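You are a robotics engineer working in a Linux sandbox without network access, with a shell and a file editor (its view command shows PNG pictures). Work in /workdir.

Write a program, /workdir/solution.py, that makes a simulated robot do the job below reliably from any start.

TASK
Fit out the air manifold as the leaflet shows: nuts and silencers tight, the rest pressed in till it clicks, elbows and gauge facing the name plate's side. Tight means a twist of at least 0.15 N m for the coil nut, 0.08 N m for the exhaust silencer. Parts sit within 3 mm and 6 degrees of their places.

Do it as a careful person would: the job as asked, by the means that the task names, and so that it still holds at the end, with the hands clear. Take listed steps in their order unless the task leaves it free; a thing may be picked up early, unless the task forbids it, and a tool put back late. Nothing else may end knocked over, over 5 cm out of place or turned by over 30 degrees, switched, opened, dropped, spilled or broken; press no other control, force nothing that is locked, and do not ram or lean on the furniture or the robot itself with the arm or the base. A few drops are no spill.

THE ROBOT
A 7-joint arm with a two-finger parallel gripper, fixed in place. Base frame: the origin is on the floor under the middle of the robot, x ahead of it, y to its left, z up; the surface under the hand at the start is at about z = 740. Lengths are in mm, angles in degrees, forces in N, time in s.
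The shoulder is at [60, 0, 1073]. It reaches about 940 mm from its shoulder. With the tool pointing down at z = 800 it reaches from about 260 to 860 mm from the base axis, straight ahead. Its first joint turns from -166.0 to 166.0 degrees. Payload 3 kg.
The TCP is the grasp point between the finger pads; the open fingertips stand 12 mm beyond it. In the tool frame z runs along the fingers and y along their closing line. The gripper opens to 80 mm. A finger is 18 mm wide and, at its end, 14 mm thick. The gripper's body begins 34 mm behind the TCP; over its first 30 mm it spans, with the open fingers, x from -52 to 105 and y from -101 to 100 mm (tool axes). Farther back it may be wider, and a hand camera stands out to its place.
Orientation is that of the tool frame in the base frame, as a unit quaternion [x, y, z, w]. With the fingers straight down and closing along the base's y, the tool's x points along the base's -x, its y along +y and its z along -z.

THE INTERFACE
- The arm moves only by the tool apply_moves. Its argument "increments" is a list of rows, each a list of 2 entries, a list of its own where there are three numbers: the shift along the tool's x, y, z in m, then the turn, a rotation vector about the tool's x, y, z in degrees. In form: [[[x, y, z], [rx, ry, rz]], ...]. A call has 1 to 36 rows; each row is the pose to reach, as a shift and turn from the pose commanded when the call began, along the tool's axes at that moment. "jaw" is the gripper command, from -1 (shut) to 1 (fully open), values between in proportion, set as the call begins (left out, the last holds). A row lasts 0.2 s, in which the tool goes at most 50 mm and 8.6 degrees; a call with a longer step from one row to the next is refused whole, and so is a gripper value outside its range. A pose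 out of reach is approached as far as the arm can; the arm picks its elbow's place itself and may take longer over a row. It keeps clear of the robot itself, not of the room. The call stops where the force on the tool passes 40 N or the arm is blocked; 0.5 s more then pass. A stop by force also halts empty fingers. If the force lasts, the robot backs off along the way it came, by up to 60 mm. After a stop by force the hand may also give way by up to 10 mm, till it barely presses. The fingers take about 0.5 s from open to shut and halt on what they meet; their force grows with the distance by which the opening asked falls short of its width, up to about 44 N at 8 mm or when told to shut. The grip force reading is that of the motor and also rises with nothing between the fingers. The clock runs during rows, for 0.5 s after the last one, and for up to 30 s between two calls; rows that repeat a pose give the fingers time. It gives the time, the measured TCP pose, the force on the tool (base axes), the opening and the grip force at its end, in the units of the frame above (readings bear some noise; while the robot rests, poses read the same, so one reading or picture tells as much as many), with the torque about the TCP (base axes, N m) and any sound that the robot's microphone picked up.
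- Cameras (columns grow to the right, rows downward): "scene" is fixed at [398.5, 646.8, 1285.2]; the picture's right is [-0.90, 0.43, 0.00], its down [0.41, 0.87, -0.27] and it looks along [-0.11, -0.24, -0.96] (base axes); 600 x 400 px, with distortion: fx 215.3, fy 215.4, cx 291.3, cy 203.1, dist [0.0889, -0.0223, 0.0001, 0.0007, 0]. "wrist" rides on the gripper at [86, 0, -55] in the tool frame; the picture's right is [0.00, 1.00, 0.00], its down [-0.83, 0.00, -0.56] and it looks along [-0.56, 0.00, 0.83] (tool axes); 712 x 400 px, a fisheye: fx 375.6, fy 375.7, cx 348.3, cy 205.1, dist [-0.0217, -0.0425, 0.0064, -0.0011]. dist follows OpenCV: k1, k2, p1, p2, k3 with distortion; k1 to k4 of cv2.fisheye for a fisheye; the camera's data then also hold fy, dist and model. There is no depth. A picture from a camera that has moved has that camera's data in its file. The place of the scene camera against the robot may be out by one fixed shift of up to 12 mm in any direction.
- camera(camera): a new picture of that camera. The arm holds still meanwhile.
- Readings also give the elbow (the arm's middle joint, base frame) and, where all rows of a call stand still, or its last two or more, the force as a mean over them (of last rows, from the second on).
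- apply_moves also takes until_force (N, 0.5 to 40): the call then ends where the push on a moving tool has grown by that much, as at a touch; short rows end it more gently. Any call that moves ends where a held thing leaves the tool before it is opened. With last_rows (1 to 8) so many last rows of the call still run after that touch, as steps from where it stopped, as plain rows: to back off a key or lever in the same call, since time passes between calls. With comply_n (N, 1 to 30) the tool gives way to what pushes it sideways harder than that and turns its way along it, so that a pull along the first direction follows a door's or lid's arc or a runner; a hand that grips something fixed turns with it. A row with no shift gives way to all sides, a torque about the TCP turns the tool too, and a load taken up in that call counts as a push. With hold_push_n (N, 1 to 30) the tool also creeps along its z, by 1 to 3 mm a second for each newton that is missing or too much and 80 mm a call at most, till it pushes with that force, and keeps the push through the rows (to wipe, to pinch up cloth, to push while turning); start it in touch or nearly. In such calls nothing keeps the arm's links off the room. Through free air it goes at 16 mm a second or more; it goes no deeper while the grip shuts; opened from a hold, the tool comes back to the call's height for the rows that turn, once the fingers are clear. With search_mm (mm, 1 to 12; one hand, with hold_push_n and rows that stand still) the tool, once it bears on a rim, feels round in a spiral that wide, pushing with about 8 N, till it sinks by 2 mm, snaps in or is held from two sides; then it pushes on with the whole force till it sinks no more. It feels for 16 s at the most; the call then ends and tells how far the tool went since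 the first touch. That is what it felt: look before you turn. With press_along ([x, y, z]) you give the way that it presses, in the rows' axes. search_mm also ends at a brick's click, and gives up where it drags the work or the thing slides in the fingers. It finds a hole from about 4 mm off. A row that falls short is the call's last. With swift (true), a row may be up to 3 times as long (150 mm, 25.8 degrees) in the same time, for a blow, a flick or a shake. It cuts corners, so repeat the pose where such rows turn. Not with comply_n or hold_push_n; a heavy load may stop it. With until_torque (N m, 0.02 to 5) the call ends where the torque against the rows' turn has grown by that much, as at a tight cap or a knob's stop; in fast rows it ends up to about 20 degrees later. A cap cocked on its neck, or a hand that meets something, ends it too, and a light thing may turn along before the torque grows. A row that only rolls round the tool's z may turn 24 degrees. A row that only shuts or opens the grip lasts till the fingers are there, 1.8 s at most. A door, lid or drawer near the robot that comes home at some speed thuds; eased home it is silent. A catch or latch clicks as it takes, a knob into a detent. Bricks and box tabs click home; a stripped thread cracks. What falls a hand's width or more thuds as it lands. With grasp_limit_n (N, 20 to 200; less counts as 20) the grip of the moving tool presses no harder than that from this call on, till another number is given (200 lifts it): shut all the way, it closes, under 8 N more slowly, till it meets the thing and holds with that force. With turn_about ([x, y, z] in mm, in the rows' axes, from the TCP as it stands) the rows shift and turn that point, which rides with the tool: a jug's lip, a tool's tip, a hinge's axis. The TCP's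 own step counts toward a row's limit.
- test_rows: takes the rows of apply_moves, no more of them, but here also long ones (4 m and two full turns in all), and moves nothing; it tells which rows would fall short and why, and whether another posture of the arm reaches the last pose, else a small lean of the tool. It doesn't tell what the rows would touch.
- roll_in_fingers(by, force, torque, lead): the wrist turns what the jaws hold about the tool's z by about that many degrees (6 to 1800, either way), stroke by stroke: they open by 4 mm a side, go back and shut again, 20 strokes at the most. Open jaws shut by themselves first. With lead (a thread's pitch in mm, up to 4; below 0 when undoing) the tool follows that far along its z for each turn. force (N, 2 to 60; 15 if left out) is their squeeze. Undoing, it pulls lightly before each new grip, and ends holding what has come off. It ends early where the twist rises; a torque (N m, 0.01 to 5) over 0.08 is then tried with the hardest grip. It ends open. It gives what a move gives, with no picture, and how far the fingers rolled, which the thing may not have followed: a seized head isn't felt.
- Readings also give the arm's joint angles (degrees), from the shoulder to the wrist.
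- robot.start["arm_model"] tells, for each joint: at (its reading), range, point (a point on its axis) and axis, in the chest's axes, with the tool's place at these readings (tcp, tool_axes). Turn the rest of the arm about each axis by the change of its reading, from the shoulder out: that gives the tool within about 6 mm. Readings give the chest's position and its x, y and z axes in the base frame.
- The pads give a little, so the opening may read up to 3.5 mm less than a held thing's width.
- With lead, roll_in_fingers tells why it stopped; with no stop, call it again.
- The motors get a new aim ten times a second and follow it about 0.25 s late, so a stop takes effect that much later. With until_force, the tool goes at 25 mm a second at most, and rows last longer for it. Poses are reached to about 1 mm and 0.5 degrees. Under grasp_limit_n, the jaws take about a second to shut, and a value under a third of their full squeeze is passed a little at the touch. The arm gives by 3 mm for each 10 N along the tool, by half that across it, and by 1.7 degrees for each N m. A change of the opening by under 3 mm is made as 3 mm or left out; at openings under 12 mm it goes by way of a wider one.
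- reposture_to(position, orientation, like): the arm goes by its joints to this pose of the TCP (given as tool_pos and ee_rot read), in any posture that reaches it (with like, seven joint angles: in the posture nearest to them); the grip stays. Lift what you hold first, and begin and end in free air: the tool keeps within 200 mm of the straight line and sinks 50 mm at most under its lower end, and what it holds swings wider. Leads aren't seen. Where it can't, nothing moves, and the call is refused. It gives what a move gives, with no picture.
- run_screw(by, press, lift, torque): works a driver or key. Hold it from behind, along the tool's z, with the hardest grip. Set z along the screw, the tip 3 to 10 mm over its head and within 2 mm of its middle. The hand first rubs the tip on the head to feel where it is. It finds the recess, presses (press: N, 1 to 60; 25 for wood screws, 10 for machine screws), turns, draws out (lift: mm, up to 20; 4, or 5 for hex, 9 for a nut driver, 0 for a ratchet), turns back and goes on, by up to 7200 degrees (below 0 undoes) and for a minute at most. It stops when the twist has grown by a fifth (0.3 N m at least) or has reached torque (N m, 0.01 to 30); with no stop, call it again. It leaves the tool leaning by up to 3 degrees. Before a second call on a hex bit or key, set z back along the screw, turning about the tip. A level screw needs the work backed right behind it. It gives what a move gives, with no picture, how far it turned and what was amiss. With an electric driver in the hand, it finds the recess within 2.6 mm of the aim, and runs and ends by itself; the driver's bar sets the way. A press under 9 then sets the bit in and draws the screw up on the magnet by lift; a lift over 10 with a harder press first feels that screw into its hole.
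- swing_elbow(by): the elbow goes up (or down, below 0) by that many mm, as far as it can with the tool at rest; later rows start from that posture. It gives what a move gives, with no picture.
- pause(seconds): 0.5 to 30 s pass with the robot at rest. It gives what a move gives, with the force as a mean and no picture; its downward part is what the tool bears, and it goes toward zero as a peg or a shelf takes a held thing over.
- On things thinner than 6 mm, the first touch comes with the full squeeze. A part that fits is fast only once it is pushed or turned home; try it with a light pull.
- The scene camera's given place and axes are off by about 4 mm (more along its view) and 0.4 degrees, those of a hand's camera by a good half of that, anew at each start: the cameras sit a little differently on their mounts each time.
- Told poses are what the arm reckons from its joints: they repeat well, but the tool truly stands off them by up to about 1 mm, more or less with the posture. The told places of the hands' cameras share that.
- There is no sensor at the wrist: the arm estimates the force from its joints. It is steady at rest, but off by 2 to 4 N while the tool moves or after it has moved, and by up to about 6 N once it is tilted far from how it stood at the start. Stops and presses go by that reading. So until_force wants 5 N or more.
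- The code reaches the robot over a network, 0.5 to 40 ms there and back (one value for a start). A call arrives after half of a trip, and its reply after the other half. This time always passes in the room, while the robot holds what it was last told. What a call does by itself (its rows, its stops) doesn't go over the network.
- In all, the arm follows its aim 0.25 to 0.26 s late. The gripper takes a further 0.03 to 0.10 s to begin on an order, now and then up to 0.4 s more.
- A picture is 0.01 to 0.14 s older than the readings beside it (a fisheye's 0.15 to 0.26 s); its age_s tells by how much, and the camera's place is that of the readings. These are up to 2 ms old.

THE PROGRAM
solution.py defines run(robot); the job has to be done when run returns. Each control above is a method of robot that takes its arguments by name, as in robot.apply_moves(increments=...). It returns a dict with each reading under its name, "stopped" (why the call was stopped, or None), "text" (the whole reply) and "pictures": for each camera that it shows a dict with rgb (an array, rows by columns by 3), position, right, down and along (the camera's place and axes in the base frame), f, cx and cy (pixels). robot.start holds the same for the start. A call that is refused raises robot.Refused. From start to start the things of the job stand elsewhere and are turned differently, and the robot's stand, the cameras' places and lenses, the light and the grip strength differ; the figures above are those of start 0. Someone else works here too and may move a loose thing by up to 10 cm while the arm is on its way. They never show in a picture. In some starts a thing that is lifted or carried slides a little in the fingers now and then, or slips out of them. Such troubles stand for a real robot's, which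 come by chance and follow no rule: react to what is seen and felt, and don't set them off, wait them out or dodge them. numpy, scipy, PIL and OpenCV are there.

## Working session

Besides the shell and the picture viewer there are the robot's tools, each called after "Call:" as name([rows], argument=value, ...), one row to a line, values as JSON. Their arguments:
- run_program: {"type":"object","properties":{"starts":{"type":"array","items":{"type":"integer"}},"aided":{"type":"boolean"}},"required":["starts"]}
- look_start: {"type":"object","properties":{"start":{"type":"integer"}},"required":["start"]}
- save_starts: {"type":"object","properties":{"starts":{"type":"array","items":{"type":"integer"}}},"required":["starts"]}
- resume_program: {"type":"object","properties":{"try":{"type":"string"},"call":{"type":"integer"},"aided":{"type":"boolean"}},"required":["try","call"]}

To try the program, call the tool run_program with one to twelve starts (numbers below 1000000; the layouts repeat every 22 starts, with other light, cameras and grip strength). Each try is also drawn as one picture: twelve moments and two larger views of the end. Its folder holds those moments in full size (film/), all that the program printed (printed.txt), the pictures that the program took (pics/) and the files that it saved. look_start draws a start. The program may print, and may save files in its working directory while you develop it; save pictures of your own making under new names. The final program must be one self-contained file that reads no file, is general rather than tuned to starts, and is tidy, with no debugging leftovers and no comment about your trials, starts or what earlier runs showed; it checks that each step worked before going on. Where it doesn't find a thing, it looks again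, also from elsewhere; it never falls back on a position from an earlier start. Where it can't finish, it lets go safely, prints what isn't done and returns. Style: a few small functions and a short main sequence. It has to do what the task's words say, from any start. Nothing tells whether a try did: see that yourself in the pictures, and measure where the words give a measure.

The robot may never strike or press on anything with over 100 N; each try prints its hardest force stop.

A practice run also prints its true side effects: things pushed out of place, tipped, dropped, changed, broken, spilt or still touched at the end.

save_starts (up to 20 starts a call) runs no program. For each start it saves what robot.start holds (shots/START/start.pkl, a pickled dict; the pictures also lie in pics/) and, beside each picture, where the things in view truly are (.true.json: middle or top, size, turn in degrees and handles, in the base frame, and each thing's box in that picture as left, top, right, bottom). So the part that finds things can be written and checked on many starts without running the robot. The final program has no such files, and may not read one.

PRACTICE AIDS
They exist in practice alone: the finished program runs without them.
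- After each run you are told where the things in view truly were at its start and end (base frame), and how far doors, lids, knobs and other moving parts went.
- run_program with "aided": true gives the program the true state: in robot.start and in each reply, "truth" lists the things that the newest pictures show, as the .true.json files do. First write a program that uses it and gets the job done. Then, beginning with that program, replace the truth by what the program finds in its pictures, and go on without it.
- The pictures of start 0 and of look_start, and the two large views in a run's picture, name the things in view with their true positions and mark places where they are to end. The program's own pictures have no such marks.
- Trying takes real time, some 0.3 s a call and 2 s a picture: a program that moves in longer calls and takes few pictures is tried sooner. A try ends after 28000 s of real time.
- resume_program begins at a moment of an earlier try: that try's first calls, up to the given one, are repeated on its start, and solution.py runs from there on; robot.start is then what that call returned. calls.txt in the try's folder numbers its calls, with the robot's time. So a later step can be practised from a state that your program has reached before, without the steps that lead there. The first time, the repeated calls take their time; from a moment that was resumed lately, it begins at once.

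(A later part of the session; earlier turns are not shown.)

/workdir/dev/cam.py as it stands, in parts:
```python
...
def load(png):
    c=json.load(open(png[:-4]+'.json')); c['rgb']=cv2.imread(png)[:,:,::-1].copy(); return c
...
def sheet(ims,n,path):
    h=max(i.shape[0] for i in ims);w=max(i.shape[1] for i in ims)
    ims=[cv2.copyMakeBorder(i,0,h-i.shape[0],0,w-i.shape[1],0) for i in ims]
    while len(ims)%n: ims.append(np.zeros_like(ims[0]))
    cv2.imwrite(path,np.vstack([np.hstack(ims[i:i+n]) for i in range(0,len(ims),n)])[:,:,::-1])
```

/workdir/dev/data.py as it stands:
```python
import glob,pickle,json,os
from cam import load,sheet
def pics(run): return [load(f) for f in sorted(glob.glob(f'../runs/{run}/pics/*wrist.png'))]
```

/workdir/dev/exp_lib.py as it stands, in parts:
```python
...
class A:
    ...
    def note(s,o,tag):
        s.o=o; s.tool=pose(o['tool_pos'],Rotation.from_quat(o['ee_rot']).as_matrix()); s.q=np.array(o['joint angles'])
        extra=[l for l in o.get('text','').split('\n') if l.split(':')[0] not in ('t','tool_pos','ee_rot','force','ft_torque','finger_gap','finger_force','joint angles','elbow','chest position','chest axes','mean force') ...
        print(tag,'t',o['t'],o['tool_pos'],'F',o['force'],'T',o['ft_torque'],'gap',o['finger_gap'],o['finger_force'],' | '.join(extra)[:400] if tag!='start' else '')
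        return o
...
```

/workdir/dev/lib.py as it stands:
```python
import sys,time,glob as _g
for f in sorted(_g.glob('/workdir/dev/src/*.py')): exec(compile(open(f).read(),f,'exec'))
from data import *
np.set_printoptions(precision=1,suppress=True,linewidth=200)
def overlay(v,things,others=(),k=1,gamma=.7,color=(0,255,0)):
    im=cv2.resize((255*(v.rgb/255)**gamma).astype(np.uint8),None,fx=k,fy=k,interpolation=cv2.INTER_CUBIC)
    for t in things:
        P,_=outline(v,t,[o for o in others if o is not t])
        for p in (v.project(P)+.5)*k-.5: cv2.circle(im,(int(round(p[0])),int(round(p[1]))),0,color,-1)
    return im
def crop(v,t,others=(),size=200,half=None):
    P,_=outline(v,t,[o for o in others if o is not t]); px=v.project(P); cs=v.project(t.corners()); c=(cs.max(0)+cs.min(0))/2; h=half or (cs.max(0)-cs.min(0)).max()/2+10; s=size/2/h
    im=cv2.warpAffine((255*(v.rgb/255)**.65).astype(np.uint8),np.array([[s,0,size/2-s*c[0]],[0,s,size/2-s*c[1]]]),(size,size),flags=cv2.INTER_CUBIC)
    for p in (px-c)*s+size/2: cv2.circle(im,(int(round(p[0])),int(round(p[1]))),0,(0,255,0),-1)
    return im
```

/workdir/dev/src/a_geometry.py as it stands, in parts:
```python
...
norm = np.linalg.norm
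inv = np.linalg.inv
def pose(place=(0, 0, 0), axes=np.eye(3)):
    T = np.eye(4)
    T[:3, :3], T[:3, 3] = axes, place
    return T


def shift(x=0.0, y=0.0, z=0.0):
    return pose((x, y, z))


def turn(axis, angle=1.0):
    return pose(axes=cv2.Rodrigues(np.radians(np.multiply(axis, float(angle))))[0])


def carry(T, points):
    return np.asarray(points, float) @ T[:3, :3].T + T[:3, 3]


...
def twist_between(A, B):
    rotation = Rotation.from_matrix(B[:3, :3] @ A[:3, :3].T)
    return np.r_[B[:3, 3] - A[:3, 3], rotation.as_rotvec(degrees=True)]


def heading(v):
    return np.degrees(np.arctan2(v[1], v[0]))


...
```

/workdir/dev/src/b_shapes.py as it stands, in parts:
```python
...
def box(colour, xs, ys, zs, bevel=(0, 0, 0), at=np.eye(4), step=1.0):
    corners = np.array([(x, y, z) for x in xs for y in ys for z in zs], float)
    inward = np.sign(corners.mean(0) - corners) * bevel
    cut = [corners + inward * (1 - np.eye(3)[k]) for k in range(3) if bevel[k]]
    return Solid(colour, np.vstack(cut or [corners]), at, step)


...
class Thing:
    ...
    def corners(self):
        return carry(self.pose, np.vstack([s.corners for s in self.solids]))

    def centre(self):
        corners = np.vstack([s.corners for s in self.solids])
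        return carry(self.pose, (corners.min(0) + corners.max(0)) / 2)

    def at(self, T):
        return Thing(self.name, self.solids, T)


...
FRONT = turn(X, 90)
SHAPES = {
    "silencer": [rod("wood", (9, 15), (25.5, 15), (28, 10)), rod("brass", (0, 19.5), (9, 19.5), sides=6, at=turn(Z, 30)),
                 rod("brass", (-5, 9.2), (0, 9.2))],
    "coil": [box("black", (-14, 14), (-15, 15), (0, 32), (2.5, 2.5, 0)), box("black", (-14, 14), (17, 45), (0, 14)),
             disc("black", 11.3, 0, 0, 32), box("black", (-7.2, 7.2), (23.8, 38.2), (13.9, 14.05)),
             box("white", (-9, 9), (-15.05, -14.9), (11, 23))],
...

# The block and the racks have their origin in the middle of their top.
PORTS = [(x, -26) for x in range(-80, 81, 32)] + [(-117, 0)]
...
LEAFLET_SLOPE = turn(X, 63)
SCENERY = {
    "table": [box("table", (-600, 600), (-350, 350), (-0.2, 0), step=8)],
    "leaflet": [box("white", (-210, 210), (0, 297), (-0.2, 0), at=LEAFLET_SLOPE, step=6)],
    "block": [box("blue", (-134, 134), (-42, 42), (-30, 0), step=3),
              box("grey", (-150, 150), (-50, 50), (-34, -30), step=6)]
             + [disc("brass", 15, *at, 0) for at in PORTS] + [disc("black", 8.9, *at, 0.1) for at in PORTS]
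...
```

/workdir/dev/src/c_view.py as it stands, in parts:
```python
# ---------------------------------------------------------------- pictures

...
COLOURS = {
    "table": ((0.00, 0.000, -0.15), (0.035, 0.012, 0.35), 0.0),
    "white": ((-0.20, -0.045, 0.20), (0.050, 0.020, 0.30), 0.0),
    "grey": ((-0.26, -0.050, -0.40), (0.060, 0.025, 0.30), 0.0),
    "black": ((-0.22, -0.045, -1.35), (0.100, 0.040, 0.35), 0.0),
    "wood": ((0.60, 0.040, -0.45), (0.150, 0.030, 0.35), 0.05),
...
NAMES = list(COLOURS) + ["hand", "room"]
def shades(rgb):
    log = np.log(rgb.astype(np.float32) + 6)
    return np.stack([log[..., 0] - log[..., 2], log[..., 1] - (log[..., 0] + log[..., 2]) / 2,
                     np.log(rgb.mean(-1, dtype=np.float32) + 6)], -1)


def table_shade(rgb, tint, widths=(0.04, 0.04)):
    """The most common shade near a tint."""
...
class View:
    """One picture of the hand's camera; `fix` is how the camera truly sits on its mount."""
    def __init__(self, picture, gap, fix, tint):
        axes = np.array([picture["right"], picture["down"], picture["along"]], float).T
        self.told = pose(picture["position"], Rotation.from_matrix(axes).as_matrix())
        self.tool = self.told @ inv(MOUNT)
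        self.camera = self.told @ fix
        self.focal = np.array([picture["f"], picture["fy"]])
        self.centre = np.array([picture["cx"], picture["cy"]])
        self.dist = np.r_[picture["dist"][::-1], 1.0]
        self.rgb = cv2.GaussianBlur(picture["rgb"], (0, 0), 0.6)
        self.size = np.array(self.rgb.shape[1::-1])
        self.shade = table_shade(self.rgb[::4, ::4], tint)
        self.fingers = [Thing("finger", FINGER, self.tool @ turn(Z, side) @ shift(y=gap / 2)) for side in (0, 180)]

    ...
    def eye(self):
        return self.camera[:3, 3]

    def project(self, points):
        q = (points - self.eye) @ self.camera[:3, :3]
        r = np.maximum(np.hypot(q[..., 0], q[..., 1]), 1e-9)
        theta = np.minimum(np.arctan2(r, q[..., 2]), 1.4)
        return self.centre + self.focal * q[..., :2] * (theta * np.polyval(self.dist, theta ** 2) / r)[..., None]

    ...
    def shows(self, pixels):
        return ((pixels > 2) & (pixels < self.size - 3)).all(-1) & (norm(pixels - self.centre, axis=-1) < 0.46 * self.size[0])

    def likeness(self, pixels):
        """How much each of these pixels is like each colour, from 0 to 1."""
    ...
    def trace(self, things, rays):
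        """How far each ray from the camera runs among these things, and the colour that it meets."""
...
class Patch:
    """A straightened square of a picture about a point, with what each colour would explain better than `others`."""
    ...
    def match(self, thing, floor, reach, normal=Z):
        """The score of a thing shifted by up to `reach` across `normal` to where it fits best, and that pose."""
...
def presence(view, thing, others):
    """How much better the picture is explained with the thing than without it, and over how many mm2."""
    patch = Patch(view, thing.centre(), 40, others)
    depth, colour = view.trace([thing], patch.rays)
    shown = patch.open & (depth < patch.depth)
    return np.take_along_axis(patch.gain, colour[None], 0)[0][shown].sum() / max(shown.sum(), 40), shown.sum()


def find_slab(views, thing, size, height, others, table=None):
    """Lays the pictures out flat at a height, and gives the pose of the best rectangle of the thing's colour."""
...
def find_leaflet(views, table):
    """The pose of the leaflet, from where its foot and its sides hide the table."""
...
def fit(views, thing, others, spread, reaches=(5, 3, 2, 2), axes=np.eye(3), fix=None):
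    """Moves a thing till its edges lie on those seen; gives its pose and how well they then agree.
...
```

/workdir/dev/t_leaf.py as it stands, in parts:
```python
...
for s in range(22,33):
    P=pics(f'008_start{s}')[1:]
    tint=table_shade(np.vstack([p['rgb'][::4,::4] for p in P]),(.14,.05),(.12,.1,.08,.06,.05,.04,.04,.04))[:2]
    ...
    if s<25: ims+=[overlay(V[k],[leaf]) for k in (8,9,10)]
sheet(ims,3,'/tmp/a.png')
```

```bash
cd /workdir/dev; cat > t_lay.py <<'E'
from lib import *
ims=[]
col={'solenoid coil':(0,0,0),'coil nut':(200,150,0),'coil plug':(120,120,120),'elbow fitting':(0,0,255),'blanking cap':(255,0,0)}
for s in range(22):
    im=np.full((330,300,3),255,np.uint8); f=lambda p:(int(230-p[1]/4.5),int(250-p[0]/4.5))
    seen=[]
    for c in ('scene','wrist'):
        for t in json.load(open(f'../shots/{s}/pics/000_{c}.true.json'))['things']:
            if t['centre'] in seen: continue
            seen.append(t['centre'])
            T=pose(t['centre'])@turn(Z,t['yaw']); w,h=t['size'][:2]
            P=carry(T,[(-w/2,-h/2,0),(w/2,-h/2,0),(w/2,h/2,0),(-w/2,h/2,0)])
            cv2.polylines(im,[np.array([f(p) for p in P])],True,col.get(t['name'],(0,160,0)),1)
    cv2.circle(im,f((60,0)),int(797/4.5),(200,200,200)); cv2.circle(im,f((60,0)),3,(0,0,0))
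    st=pickle.load(open(f'../shots/{s}/start.pkl','rb'))
    cv2.circle(im,f(st['tool_pos']),3,(255,0,255),-1)
    cv2.putText(im,str(s),(3,14),0,.5,(0,0,0)); ims.append(im)
    print(s,st['tool_pos'],st['ee_rot'],st['chest position'],np.round(st['pictures']['scene']['position']))
sheet(ims,6,'/tmp/a.png')
E
python3 t_lay.py
```

```text
0 [368.4, 421.5, 1009.1] [-0.001, 1.0, 0.0, 0.001] [0.0, 0.1, 1073.0] [ 398.  647. 1285.]
1 [415.3, 250.9, 1064.5] [0.001, 1.0, -0.001, 0.0] [0.1, 0.0, 1072.9] [ 219. -489. 1451.]
2 [362.8, -123.0, 1085.0] [0.001, 1.0, 0.0, 0.0] [0.0, -0.1, 1073.1] [ 227.  495. 1448.]
3 [75.7, 438.3, 1083.4] [0.0, 1.0, 0.0, 0.0] [0.1, -0.1, 1073.1] [ 398.  498. 1445.]
4 [402.0, 272.0, 997.3] [0.0, 1.0, 0.0, 0.0] [0.2, -0.1, 1073.0] [ 396.  645. 1286.]
5 [380.1, 301.8, 999.0] [-0.002, 1.0, 0.0, 0.0] [-0.1, 0.1, 1073.0] [ 398. -489. 1290.]
6 [426.2, 232.2, 1002.5] [0.0, 1.0, 0.0, 0.0] [0.1, -0.1, 1073.0] [ 222.  649. 1285.]
7 [499.3, 196.7, 1008.5] [0.0, 1.0, 0.0, 0.001] [0.0, -0.1, 1073.0] [  56.  492. 1289.]
8 [191.6, 355.9, 1054.9] [-0.001, 1.0, 0.0, 0.0] [-0.0, 0.0, 1073.1] [ 220.  498. 1296.]
9 [402.5, 270.8, 1081.6] [0.0, 1.0, 0.0, 0.0] [0.1, 0.1, 1072.8] [  54.  503. 1286.]
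10 [455.2, 129.5, 1015.1] [-0.001, 1.0, 0.0, -0.001] [0.0, -0.0, 1073.0] [  56.  500. 1286.]
11 [2.7, 382.3, 1013.3] [-0.002, 1.0, 0.001, 0.0] [-0.0, 0.1, 1072.9] [ 399.  498. 1445.]
12 [370.4, 314.1, 1008.6] [0.0, 1.0, 0.0, 0.0] [0.1, 0.0, 1073.0] [  61. -646. 1452.]
13 [495.1, -29.3, 1090.7] [0.0, 1.0, 0.0, 0.0] [0.0, 0.0, 1072.9] [  59.  650. 1448.]
14 [153.3, 445.3, 1080.4] [0.0, 1.0, 0.001, 0.0] [-0.0, -0.2, 1072.9] [ 398. -488. 1452.]
15 [389.5, 129.7, 1086.9] [0.0, 1.0, 0.0, 0.0] [0.1, -0.0, 1072.9] [ 225.  644. 1447.]
16 [346.3, 439.9, 1089.0] [-0.001, 1.0, 0.0, 0.0] [0.0, 0.1, 1072.9] [  55.  643. 1288.]
17 [200.6, 320.6, 1013.6] [-0.001, 1.0, 0.0, 0.0] [-0.2, -0.1, 1073.1] [ 399.  647. 1296.]
18 [252.4, 318.6, 1023.3] [0.0, 1.0, 0.0, 0.0] [-0.1, 0.1, 1073.0] [ 226.  647. 1286.]
19 [223.6, 322.2, 1006.1] [0.0, 1.0, 0.0, 0.0] [0.0, 0.0, 1073.0] [ 217.  645. 1446.]
20 [362.2, 425.0, 997.5] [-0.001, 1.0, 0.0, 0.0] [-0.1, -0.1, 1073.0] [ 399.  647. 1285.]
21 [431.2, -15.2, 1067.7] [0.0, 1.0, 0.0, 0.001] [-0.1, -0.1, 1073.1] [  58.  498. 1288.]
```

View /tmp/a.png

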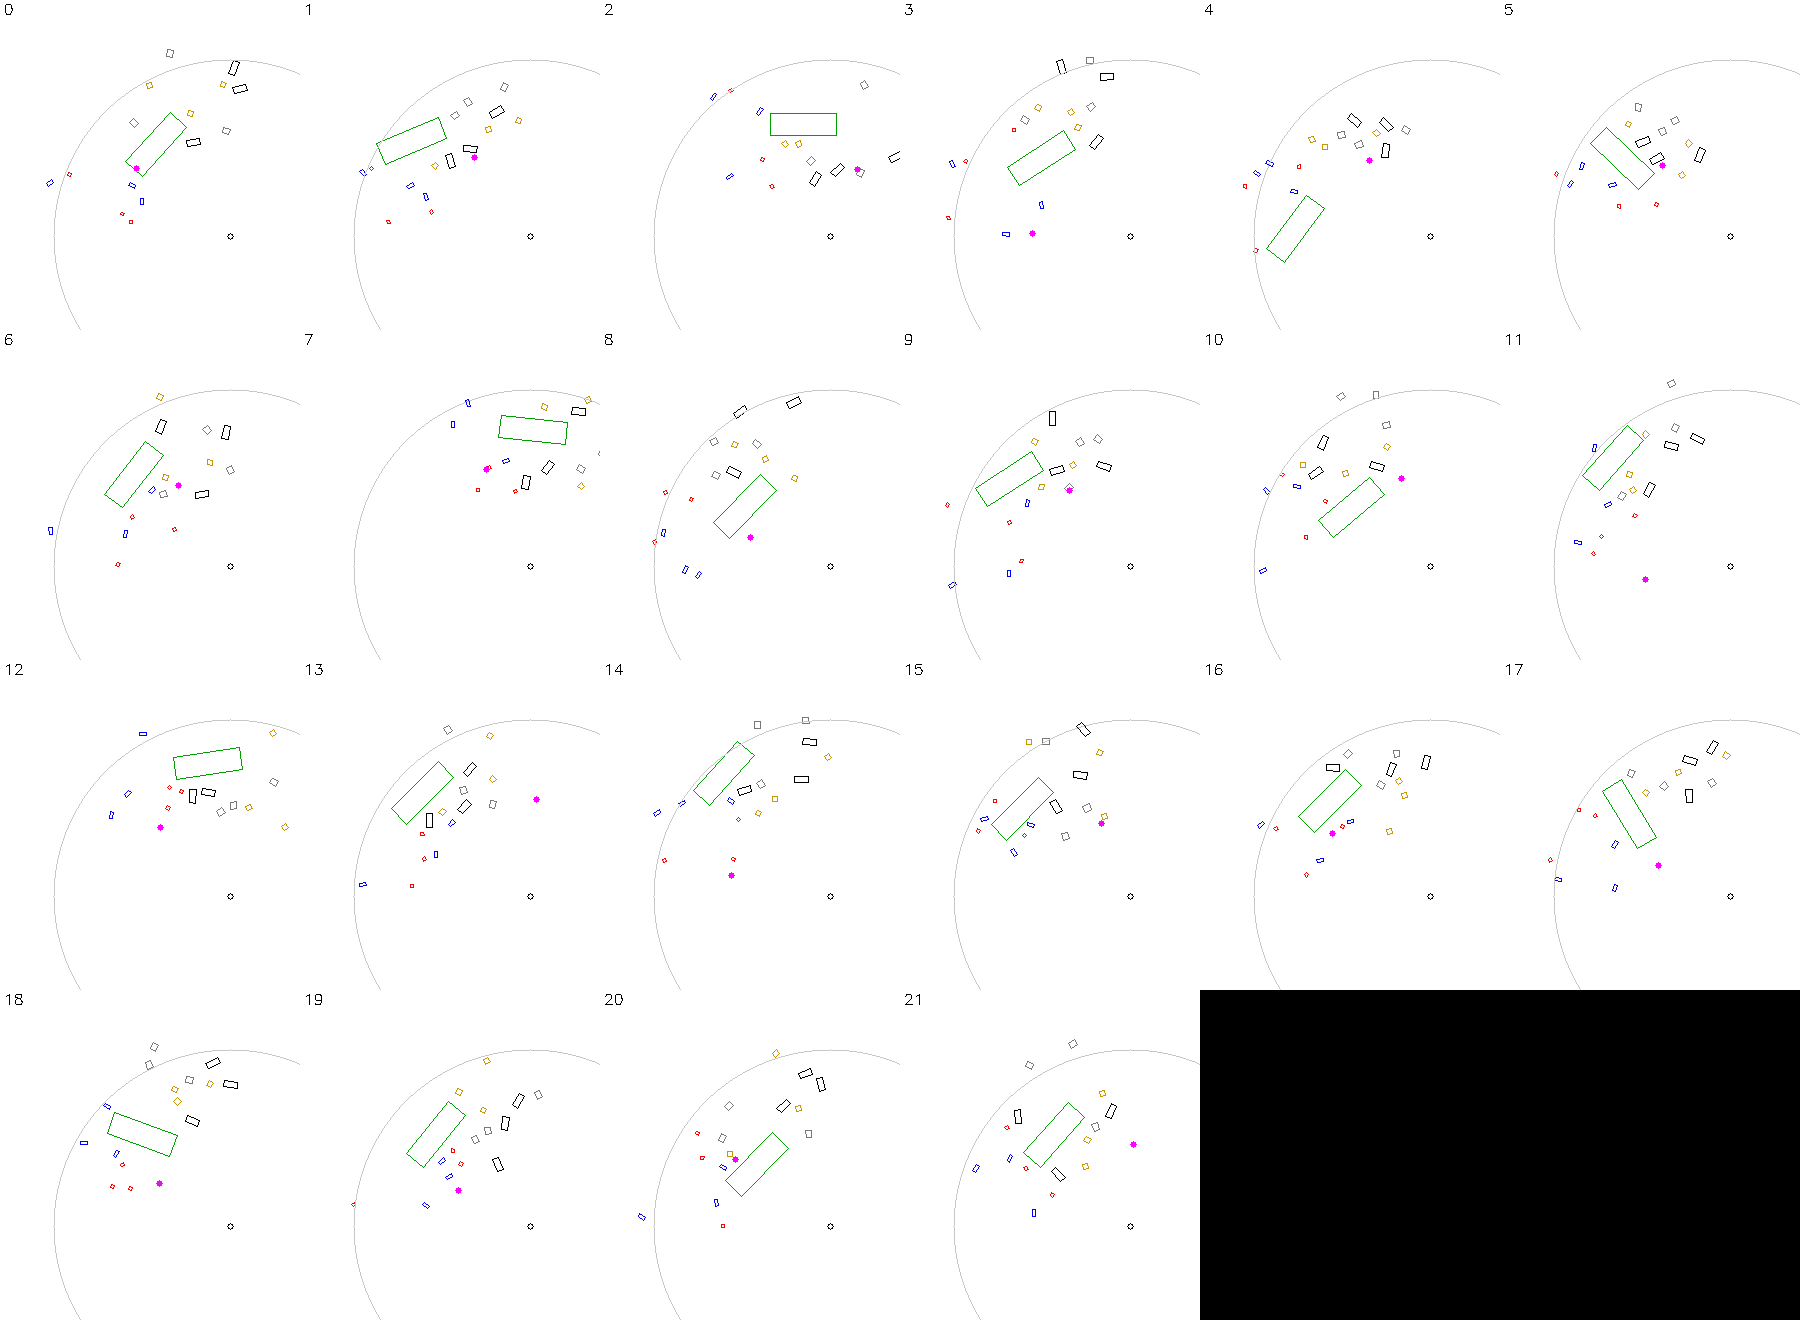

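```bash
cd /workdir/dev
python3 - <<'E'
import re
s=open('src/b_shapes.py').read()
s=s.replace('''"leaflet": [box("white", (-210, 210), (0, 297), (-0.2, 0), at=LEAFLET_SLOPE, step=6)],''','''"leaflet": [box("hidden", (-210, 210), (0, 297), (-0.2, 0), at=LEAFLET_SLOPE, step=6)],''')
s=s.replace('''# The block and the racks have''','''# The ways in which a part can rest on a flat top, the likely ones first.
UPRIGHT, UPTURNED, SIDES = np.eye(4), turn(X, 180), [turn(Y, 90), turn(Y, -90)]
RESTS = {
    "silencer": ([turn(Y, 93.4)], [UPRIGHT, UPTURNED]),
    "coil": ([UPRIGHT], SIDES + [FRONT, UPTURNED]),
    "nut": ([UPRIGHT], [FRONT]),
    "plug": (SIDES, [inv(FRONT), UPTURNED, UPRIGHT]),
    "elbow": (SIDES, [UPRIGHT, UPTURNED, inv(FRONT)]),
    "cap": (SIDES[:1], [UPRIGHT, UPTURNED]),
    "gauge": ([FRONT, inv(FRONT)], []),
}

# The block and the racks have''')
open('src/b_shapes.py','w').write(s)
s=open('src/c_view.py').read()
s=s.replace('"hand"','"hidden"')
open('src/c_view.py','w').write(s)
E
cat > src/d_parts.py <<'E'
# ---------------------------------------------------------------- finding the parts

def resting(kind, T, floor):
    """A part in the pose T, let down onto a floor."""
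    part = Thing(kind, SHAPES[kind], T)
    return part.at(shift(z=floor - part.corners()[:, 2].min()) @ T)


def spun_about(thing, yaw):
    return thing.at(pose(thing.centre()) @ turn(Z, yaw) @ pose(-thing.centre()) @ thing.pose)


def blobs(view, others):
    """Colours of parts that nothing known explains: each blob's colour, its place and the floor beneath it."""
    pixels = view.pixels(2)
    rays = view.rays(pixels)
    depth, colour = view.trace(others, rays)
    points = view.eye + rays * np.minimum(depth, 2000)[..., None]
    usable = cv2.erode(np.uint8(view.shows(pixels) & (colour < len(COLOURS)) & (depth < 520)), np.ones((5, 5))) > 0
    alike = view.likeness(pixels)
    expected = np.max([alike[k] * cv2.dilate(np.uint8(colour == k), np.ones((5, 5))) for k in range(len(COLOURS))], 0)
    for name in {solids[0].colour for solids in SHAPES.values()}:
        count, labels = cv2.connectedComponents(np.uint8(usable & (alike[NAMES.index(name)] - expected > 0.3)))
        areas = np.bincount(labels.ravel(), (np.minimum(depth, 2000).ravel() * 2 / view.focal[0]) ** 2)
        for k in np.flatnonzero(areas[1:] > 70) + 1:
            floor, ray = np.median(points[labels == k, 2]), rays[labels == k].mean(0)
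            if ray[2] < -0.4:
                yield name, view.eye + ray * (floor + 10 - view.eye[2]) / ray[2], floor


def best_rest(patch, kind, place, floor):
    """The score and the pose of the best way to lay a part of this kind near a place."""
    tries = []
    for rests, weight in zip(RESTS[kind], (1.0, 0.9)):
        for rest in rests:
            part = resting(kind, rest, floor)
            part.pose = shift(*(place - part.centre())[:2]) @ part.pose
            for yaw in range(0, 360, 15):
                score, T = patch.match(spun_about(part, yaw), floor, 14)
                tries.append((score * weight, part.at(T)))
    return max(tries, key=lambda t: t[0])


def find_parts(view, others):
    """The parts that a picture shows beside the things already known."""
    found = []
    for colour, place, floor in blobs(view, others):
        patch = Patch(view, place, 48, others)
        found += [best_rest(patch, kind, place, floor) for kind in SHAPES if SHAPES[kind][0].colour == colour]
    parts = []
    for score, part in sorted(found, key=lambda t: -t[0]):
        gain, area = presence(view, part, others + parts)
        print('   ',part.name,part.centre(),round(score),round(gain,2),area) if DEBUG else 0
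        if gain > 0.3 and area > 120 and all(norm(part.centre() - p.centre()) > 15 for p in parts):
            parts.append(part)
    return parts
DEBUG=0
E
cat > t_scene.py <<'E'
from lib import *
def scene(run):
    P=pics(run)[1:]
    tint=table_shade(np.vstack([p['rgb'][::4,::4] for p in P]),(.14,.05),(.12,.1,.08,.06,.05,.04,.04,.04))[:2]
    V=[View(p,0,np.eye(4),tint) for p in P]
    T=lambda n:Thing(n,SCENERY[n],np.eye(4))
    table=T('table'); table.pose=find_slab(V,table,(1200,700),740,[])
    if table.pose[:2,1]@table.pose[:2,3]<0: table.pose=table.pose@turn(Z,180)
    table.pose,ag=fit(V,table,[],(20,20,.1,.01,.01,2),(12,8,5,3))
    leaf=T('leaflet'); leaf.pose=find_leaflet(V,table)
    leaf.pose,ag2=fit(V,leaf,[],(10,10,.1,.01,.01,3),(8,5,3))
    th=[table,leaf]
    for n,size,h in (('block',(268,84),34),('rack',(220,130),20),('plug rack',(190,50),16)):
        t=T(n); p=find_slab(V,t,size,740+h,th[1:],table)
        r=[fit(V,t.at(p@turn(Z,a)),th,(5,5,.01,.01,.01,3),(6,4,3,2),fix=np.eye(4)) for a in (0,180)]
        t.pose=max(r,key=lambda r:r[1])[0]; th.append(t); print(run,n,[round(x[1],2) for x in r])
        for v in V: v.camera=v.told
    th[2].pose,_=fit(V,th[2],th[:2],(5,5,.01,.01,.01,3),(6,4,3,2),fix=np.eye(4)); fix=inv(V[0].told)@V[0].camera
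    print(twist_between(np.eye(4),fix))
    for t in th[3:]: t.pose,_=fit(V,t,th[:3],(5,5,.01,.01,.01,3),(6,4,3,2))
    pickle.dump((tint,fix,{t.name:t.pose for t in th}),open(f'/tmp/scene_{run}.pkl','wb'))
for s in range(22,33): scene(f'008_start{s}')
E
python3 t_scene.py
cat >> lib.py <<'E'
def load_scene(run):
    tint,fix,poses=pickle.load(open(f'/tmp/scene_{run}.pkl','rb'))
    return [View(p,0,fix,tint) for p in pics(run)[1:]],[Thing(n,SCENERY[n],T) for n,T in poses.items()]
KIND={'solenoid coil':'coil','coil nut':'nut','coil plug':'plug','elbow fitting':'elbow','blanking cap':'cap'}
def truth(s):
    d={}
    for c in ('scene','wrist'):
        for t in json.load(open(f'../shots/{s%22}/pics/000_{c}.true.json'))['things']: d[tuple(t['centre'])]=t
    return list(d.values())
E
cat > t_parts.py <<'E'
from lib import *
s=int(sys.argv[1]); V,th=load_scene(f'008_start{s}'); ims=[]
for v in V:
    t0=time.time(); parts=find_parts(v,th); print(round(time.time()-t0,1),[p.name for p in parts])
    im=overlay(v,parts,th)
    for p in parts: cv2.putText(im,p.name,tuple(np.int32(v.project(p.centre())+(14,-14)).tolist()),0,.4,(255,0,255))
    ims.append(im)
sheet([ims[k] for k in (1,2,3,8,9,10)],2,'/tmp/a.png')
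E
python3 t_parts.py 22
```

```text
008_start22 block [np.float64(0.19), np.float64(0.63)]
008_start22 rack [np.float64(0.38), np.float64(0.8)]
008_start22 plug rack [np.float64(0.81), np.float64(0.81)]
[-0.2  2.7  0.7 -0.   0.  -0.5]
008_start23 block [np.float64(0.15), np.float64(0.53)]
008_start23 rack [np.float64(0.3), np.float64(0.66)]
008_start23 plug rack [np.float64(0.64), np.float64(0.64)]
[ 0.  -0.8  4.4 -0.1  0.1 -0.1]
008_start24 block [np.float64(0.19), np.float64(0.55)]
008_start24 rack [np.float64(0.35), np.float64(0.68)]
008_start24 plug rack [np.float64(0.7), np.float64(0.7)]
[-0.3  0.2 -3.7 -0.1  0.1 -0. ]
008_start25 block [np.float64(0.08), np.float64(0.12)]
008_start25 rack [np.float64(0.35), np.float64(0.73)]
008_start25 plug rack [np.float64(0.71), np.float64(0.71)]
[ 0.4  4.9  1.6  0.6  0.  -0.1]
008_start26 block [np.float64(0.14), np.float64(0.5)]
008_start26 rack [np.float64(0.27), np.float64(0.61)]
008_start26 plug rack [np.float64(0.59), np.float64(0.59)]
[ 4.8 -0.9  3.  -0.2  0.2 -0.2]
008_start27 block [np.float64(0.18), np.float64(0.55)]
008_start27 rack [np.float64(0.31), np.float64(0.7)]
008_start27 plug rack [np.float64(0.66), np.float64(0.66)]
[ 0.9  2.1  0.8  0.1 -0.   0. ]
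008_start28 block [np.float64(0.18), np.float64(0.58)]
008_start28 rack [np.float64(0.35), np.float64(0.75)]
008_start28 plug rack [np.float64(0.72), np.float64(0.72)]
[ 0.2 -0.8 -2.1  0.1 -0.1 -0.1]
008_start29 block [np.float64(0.59), np.float64(0.18)]
008_start29 rack [np.float64(0.36), np.float64(0.77)]
008_start29 plug rack [np.float64(0.73), np.float64(0.73)]
[ 2.3 -0.4  0.3  0.   0.2  0. ]
008_start30 block [np.float64(0.07), np.float64(0.13)]
008_start30 rack [np.float64(0.35), np.float64(0.79)]
008_start30 plug rack [np.float64(0.72), np.float64(0.73)]
[ 0.1  0.1 -0.7 -0.3 -0.2 -0.1]
008_start31 block [np.float64(0.16), np.float64(0.52)]
008_start31 rack [np.float64(0.32), np.float64(0.7)]
008_start31 plug rack [np.float64(0.65), np.float64(0.65)]
[ 2.8 -1.4 -1.1 -0.2 -0.1 -0.2]
008_start32 block [np.float64(0.17), np.float64(0.59)]
008_start32 rack [np.float64(0.32), np.float64(0.77)]
008_start32 plug rack [np.float64(0.74), np.float64(0.74)]
[ 3.5  0.3 -0.9 -0.   0.2 -0.3]
1.4 ['gauge', 'elbow', 'cap', 'cap']
1.8 ['elbow', 'elbow', 'silencer', 'cap', 'cap']
3.1 ['coil', 'plug', 'silencer', 'elbow', 'nut', 'elbow', 'cap', 'cap']
3.1 ['coil', 'coil', 'plug', 'plug', 'silencer', 'elbow']
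2.0 ['coil', 'plug', 'coil', 'silencer', 'nut', 'nut']
0.0 []
0.0 []
1.1 ['coil', 'coil', 'nut']
1.9 ['coil', 'coil', 'plug', 'nut', 'nut', 'nut']
0.9 ['plug', 'silencer', 'nut', 'nut', 'cap']
0.7 ['gauge', 'silencer', 'cap']
0.4 ['gauge']
```

View /tmp/a.png

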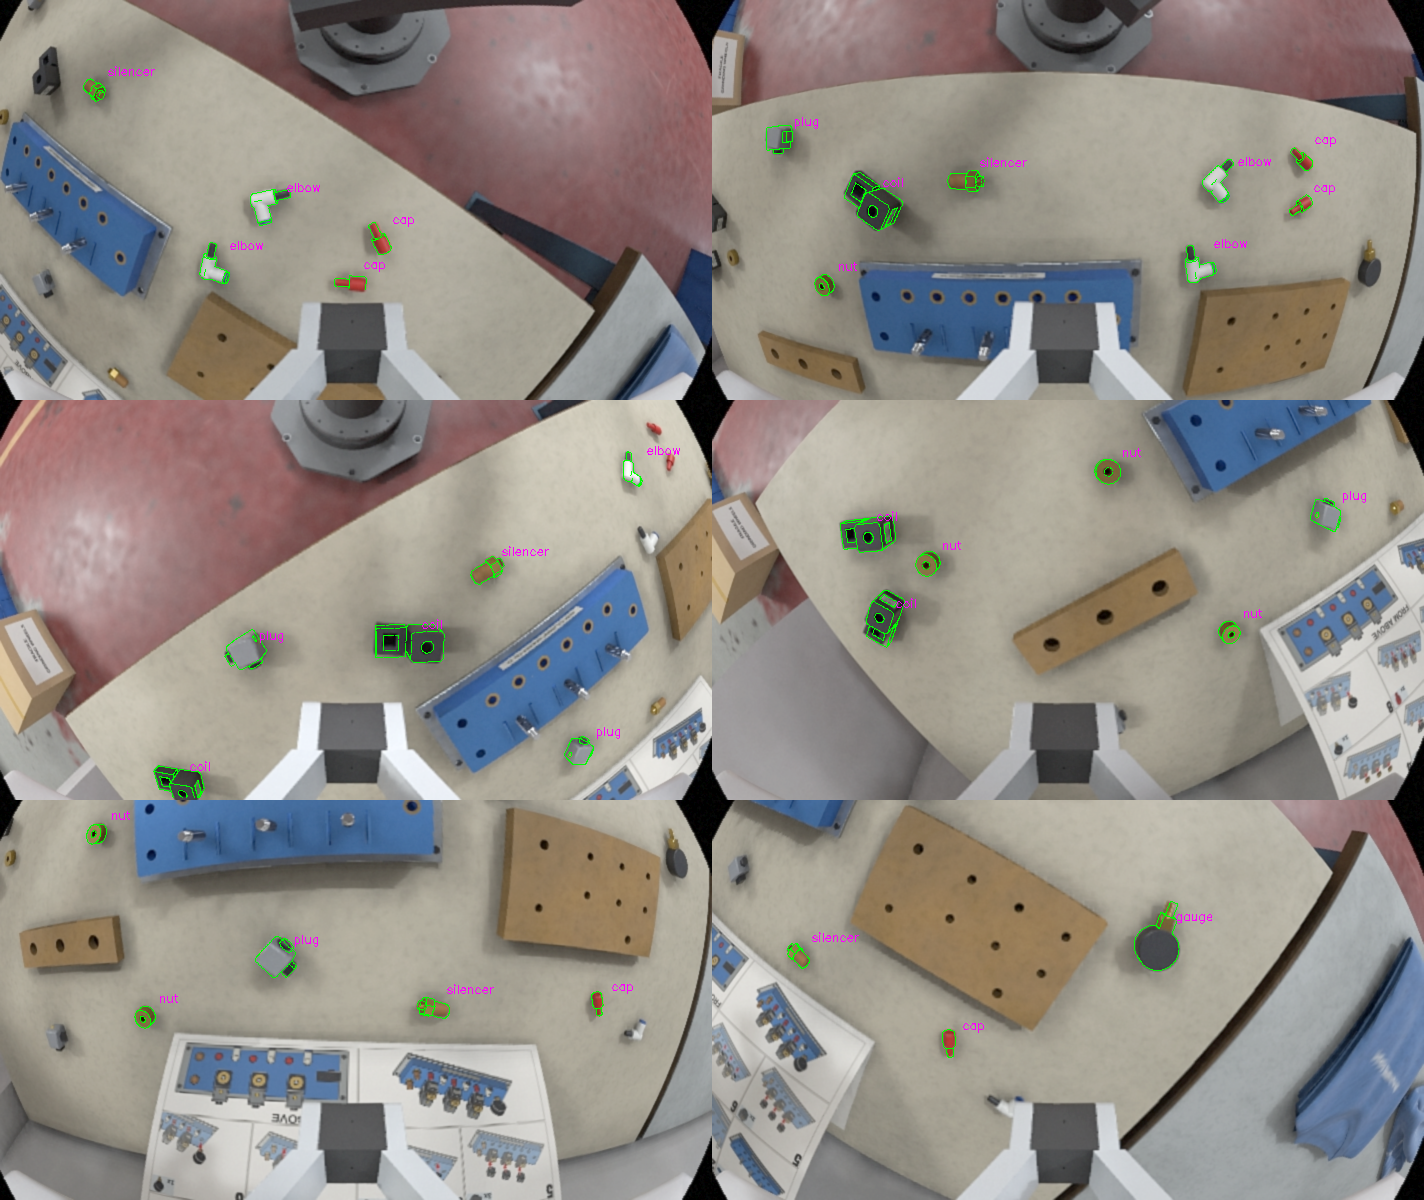

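```bash
cd /workdir/dev; cat > t1.py <<'E'
from lib import *
ims=[]
for s in (25,30):
    V,th=load_scene(f'008_start{s}'); b=th[2]
    print(b.pose[:3,3],heading(b.pose[:,0]),[ (t['centre'],t['yaw']) for t in truth(s) if 'block' in t['name']])
    V.sort(key=lambda v:norm(v.project(b.centre())-v.centre))
    ims+=[crop(v,b,th,450) for v in V[:3]]
sheet(ims,3,'/tmp/a.png')
E
python3 t1.py
```

```text
[391.5 384.9 774. ] -56.359737804139044 [([413.0, 397.0, 777.0], 123.0)]
[318.1 368.  774. ] -44.03225009547565 [([330.0, 383.0, 777.0], 136.0)]
```

View /tmp/a.png

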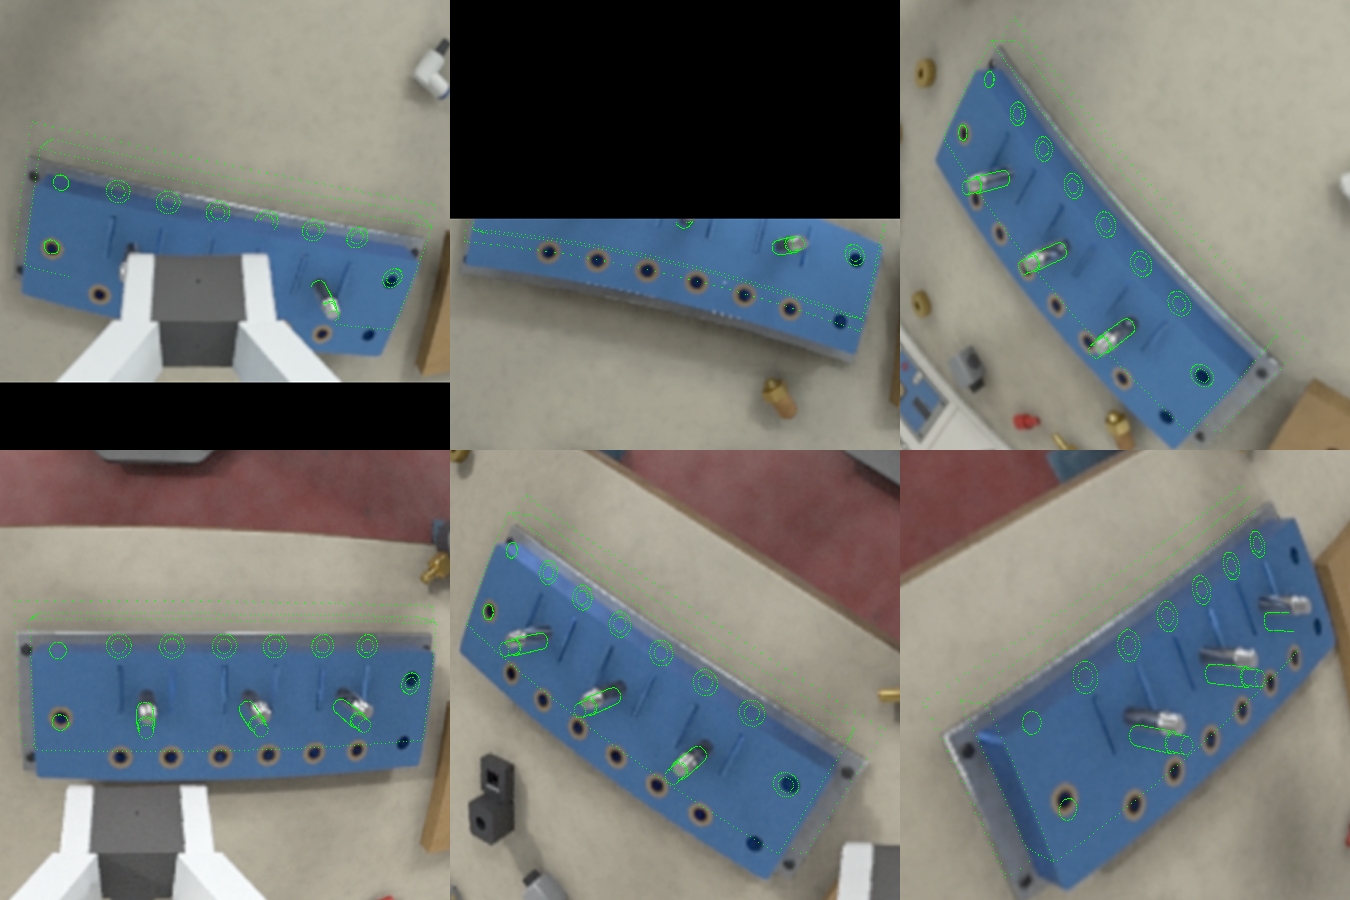

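```bash
cd /workdir/dev; python3 - <<'E'
s=open('t_scene.py').read()
s=s.replace('''r=[fit(V,t.at(p@turn(Z,a)),th,(5,5,.01,.01,.01,3),(6,4,3,2),fix=np.eye(4)) for a in (0,180)]''',
'''best=sorted(V,key=lambda v:norm(v.project(p[:3,3])-v.centre)+norm(v.eye-p[:3,3]))[:5]
        r=[fit(best,t.at(p@shift(y=y)@turn(Z,a)),th,(5,5,.01,.01,.01,3),(6,4,2),fix=np.eye(4)) for a in (0,180) for y in ((-20,-10,0,10,20) if n=='block' else (0,))]''')
s=s.replace("[round(x[1],2) for x in r]","[int(x[1]*100) for x in r]").replace("for s in range(22,33): scene(f'008_start{s}')","for s in range(22,33): t0=time.time(); scene(f'008_start{s}'); print(time.time()-t0)")
open('t_scene.py','w').write(s)
E
python3 t_scene.py | grep -v rack
cat > t_label.py <<'E'
from lib import *
out=[]
for s in range(22,33):
    V,th=load_scene(f'008_start{s}'); tr=truth(s); bad=0;n=0
    for v in V:
        parts=find_parts(v,th); good=[]
        for p in parts:
            c=p.centre(); near=[t for t in tr if norm(np.array(t['centre'])-c)<20 and t['name'] in KIND]; n+=1
            ok=(near and KIND[near[0]['name']]==p.name) or (not near and p.name in('gauge','silencer'))
            if not ok: print(s,'wrong',p.name,c,[t['name'] for t in near],np.round(presence(v,p,th),2)); bad+=1; continue
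            p.pose,ag=fit([v],p,th,(2,2,.01,.01,.01,8),(3,2,2)); good.append(p)
        px=v.pixels(); 
        if not good: continue
        d,c=v.trace(th+good,v.rays(px)); d0,c0=v.trace(th,v.rays(px)); sh=shades(v.rgb)-v.shade
        own=np.full(d.shape,-1)
        for i,t in enumerate(th+good):
            dd,_=v.trace([t],v.rays(px[::1,::1])) if t in good or t.name in('block','rack') else (np.full(d.shape,np.inf),0)
            own[(dd==d)&np.isfinite(d)]=i
        for i,t in enumerate(th+good):
            for k in range(len(COLOURS)):
                m=cv2.erode(np.uint8((c==k)&(own==(i if i else -1))&v.shows(px)&(d<480)),np.ones((3,3)))>0
                if m.any(): x=sh[m]; out.append((s,t.name,NAMES[k],x[::max(1,len(x)//300)]))
    print(s,n,bad,flush=True)
pickle.dump(out,open('/tmp/labels.pkl','wb'))
E
python3 t_label.py
```

```text
008_start22 block [14, 13, 17, 11, 9, 7, 15, 63, 18, 10]
[-0.2  2.7  0.7 -0.   0.  -0.5]
7.006420373916626
008_start23 block [14, 13, 14, 13, 9, 9, 11, 51, 14, 10]
[ 0.  -0.8  4.4 -0.1  0.1 -0.1]
7.9548914432525635
008_start24 block [14, 12, 16, 12, 10, 9, 12, 56, 15, 12]
[-0.3  0.2 -3.7 -0.1  0.1 -0. ]
7.647707223892212
008_start25 block [58, 14, 7, 5, 8, 16, 9, 11, 15, 8]
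[-0.   1.1  0.5  0.1 -0.1 -0.3]
7.1977245807647705
008_start26 block [16, 11, 13, 8, 8, 9, 14, 50, 16, 9]
[ 4.7 -0.9  3.  -0.2  0.2 -0.2]
8.841076374053955
008_start27 block [14, 12, 17, 9, 9, 8, 12, 55, 13, 9]
[ 0.9  2.1  0.8  0.1 -0.   0. ]
7.5946714878082275
008_start28 block [14, 12, 17, 8, 9, 9, 12, 58, 14, 8]
[ 0.2 -0.8 -2.1  0.1 -0.1 -0.1]
7.828455448150635
008_start29 block [9, 16, 59, 14, 7, 9, 9, 17, 9, 11]
[ 2.3 -0.4  0.3  0.   0.2  0. ]
7.729538917541504
008_start30 block [61, 12, 5, 5, 7, 19, 8, 11, 20, 7]
[ 1.1 -0.4 -0.9 -0.2  0.   0. ]
7.577429533004761
008_start31 block [15, 13, 15, 12, 8, 8, 13, 51, 20, 10]
[ 2.9 -1.4 -1.1 -0.2 -0.1 -0.2]
7.714310169219971
008_start32 block [13, 10, 16, 8, 8, 6, 14, 59, 11, 7]
[ 3.5  0.3 -0.9 -0.   0.2 -0.3]
7.0360658168792725
22 47 0
23 55 0
24 wrong nut [386.4 388.1 745.7] [] [  0.8 199. ]
24 54 1
25 wrong elbow [377.1 535.  746.9] [] [  0.3 123. ]
25 wrong gauge [809.3 305.  750. ] ['solenoid coil'] [   0.5 1574. ]
25 48 2
26 53 0
27 wrong nut [125.8 800.7 745.9] [] [  0.7 466. ]
27 55 1
28 wrong elbow [488.6 697.1 758.6] [] [  0.5 558. ]
28 wrong plug [509.8 697.8 752.6] [] [  0.3 706. ]
28 57 2
29 wrong elbow [725.  126.8 746.9] [] [  0.3 123. ]
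29 50 1
30 wrong elbow [138.7 428.7 746.7] [] [  0.5 647. ]
30 wrong nut [155.4 415.8 751. ] [] [  0.5 339. ]
30 wrong elbow [136.  430.6 746.7] [] [  0.5 665. ]
30 wrong nut [155.7 416.  751. ] [] [  0.7 338. ]
30 wrong nut [150.7 419.5 745.7] [] [  0.6 480. ]
30 wrong elbow [124.7 420.4 746.7] [] [  0.4 624. ]
30 49 6
31 wrong nut [ 48.5 666.8 745.6] [] [  0.8 214. ]
31 wrong gauge [503.3 333.  749.5] ['solenoid coil'] [   0.8 1367. ]
31 wrong coil [632.8 137.8 769.5] ['coil plug'] [  0.6 413. ]
31 59 3
32 wrong nut [321.4 757.6 746. ] [] [  0.7 467. ]
32 46 1
```

```bash
cd /workdir/dev; cat > t_stat.py <<'E'
from lib import *
out=pickle.load(open('/tmp/labels.pkl','rb'))
np.set_printoptions(precision=3)
keys=sorted({(c,n) for _,n,c,_ in out}); ims=[]
for c,n in keys:
    x=np.vstack([o[3] for o in out if o[1]==n and o[2]==c])
    if len(x)<150: continue
    q=np.percentile(x,[16,50,84],axis=0); m=q[1]; sd=(q[2]-q[0])/2
    keep=(abs(x-m)<3*sd).all(1); sl=np.polyfit(x[keep,0],x[keep,1],1)[0]; r=x[:,1]-sl*x[:,0]; rq=np.percentile(r,[16,84])
    print('%-6s %-9s'%(c,n),len(x),m,sd,'slope %.2f res %.3f'%(sl,(rq[1]-rq[0])/2))
    im=np.zeros((300,440,3),np.uint8); cv2.line(im,(220,0),(220,300),(60,60,60)); cv2.line(im,(0,100),(440,100),(60,60,60))
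    for o in out:
        if o[1]==n and o[2]==c:
            col=cv2.applyColorMap(np.uint8([[(o[0]-22)*23]]),cv2.COLORMAP_HSV)[0,0]
            u=np.clip(220+o[3][:,0]*110,0,439).astype(int); w=np.clip(100-o[3][:,2]*80,0,299).astype(int); im[w,u]=col
    cv2.putText(im,c+' '+n,(3,14),0,.5,(255,255,255)); ims.append(im)
sheet(ims,4,'/tmp/a.png')
E
python3 t_stat.py
```

```text
black  block     7153 [-1.381 -0.212 -1.624] [0.622 0.135 0.203] slope -0.12 res 0.116
black  coil      34746 [-0.205 -0.051 -1.224] [0.071 0.029 0.321] slope 0.18 res 0.024
black  elbow     3239 [-0.192 -0.048 -1.024] [0.052 0.02  0.185] slope 0.17 res 0.018
black  gauge     10144 [-0.223 -0.054 -1.07 ] [0.053 0.021 0.104] slope 0.16 res 0.019
black  plug      6760 [-0.178 -0.041 -1.234] [0.087 0.031 0.286] slope 0.19 res 0.024
black  rack      4054 [ 0.81   0.101 -1.717] [0.175 0.086 0.454] slope 0.30 res 0.058
black  table     7479 [ 0.632  0.057 -1.756] [0.146 0.089 0.704] slope 0.29 res 0.068
blue   block     19504 [-1.25  -0.003 -0.511] [0.063 0.023 0.127] slope -0.09 res 0.021
blue   elbow     889 [-0.895 -0.122 -0.727] [0.233 0.02  0.25 ] slope 0.00 res 0.020
brass  block     2556 [ 0.098 -0.024 -0.478] [0.095 0.027 0.094] slope 0.25 res 0.015
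brass  gauge     4505 [ 0.694  0.18  -0.536] [0.13  0.041 0.208] slope 0.30 res 0.014
brass  nut       27167 [ 0.717  0.184 -0.629] [0.098 0.033 0.263] slope 0.32 res 0.013
brass  silencer  6282 [ 0.74   0.185 -0.559] [0.126 0.041 0.21 ] slope 0.30 res 0.017
grey   block     20172 [-0.339 -0.059 -0.467] [0.14  0.019 0.268] slope 0.10 res 0.012
grey   plug      35104 [-0.231 -0.043 -0.172] [0.027 0.009 0.166] slope 0.11 res 0.009
red    cap       14795 [ 1.13  -0.598 -0.557] [0.198 0.088 0.165] slope -0.42 res 0.039
table  table     32281 [-0.001 -0.     0.038] [0.013 0.006 0.104] slope 0.06 res 0.006
white  coil      705 [-0.115 -0.019 -0.114] [0.018 0.007 0.233] slope 0.11 res 0.006
white  elbow     24223 [-0.157 -0.03   0.333] [0.015 0.005 0.125] slope 0.12 res 0.005
wood   rack      16140 [ 0.539  0.052 -0.406] [0.056 0.017 0.135] slope 0.26 res 0.009
wood   silencer  6828 [ 0.701  0.04  -0.547] [0.054 0.016 0.135] slope 0.20 res 0.012
wood   table     10902 [ 0.551  0.058 -0.426] [0.051 0.018 0.137] slope 0.26 res 0.011
```

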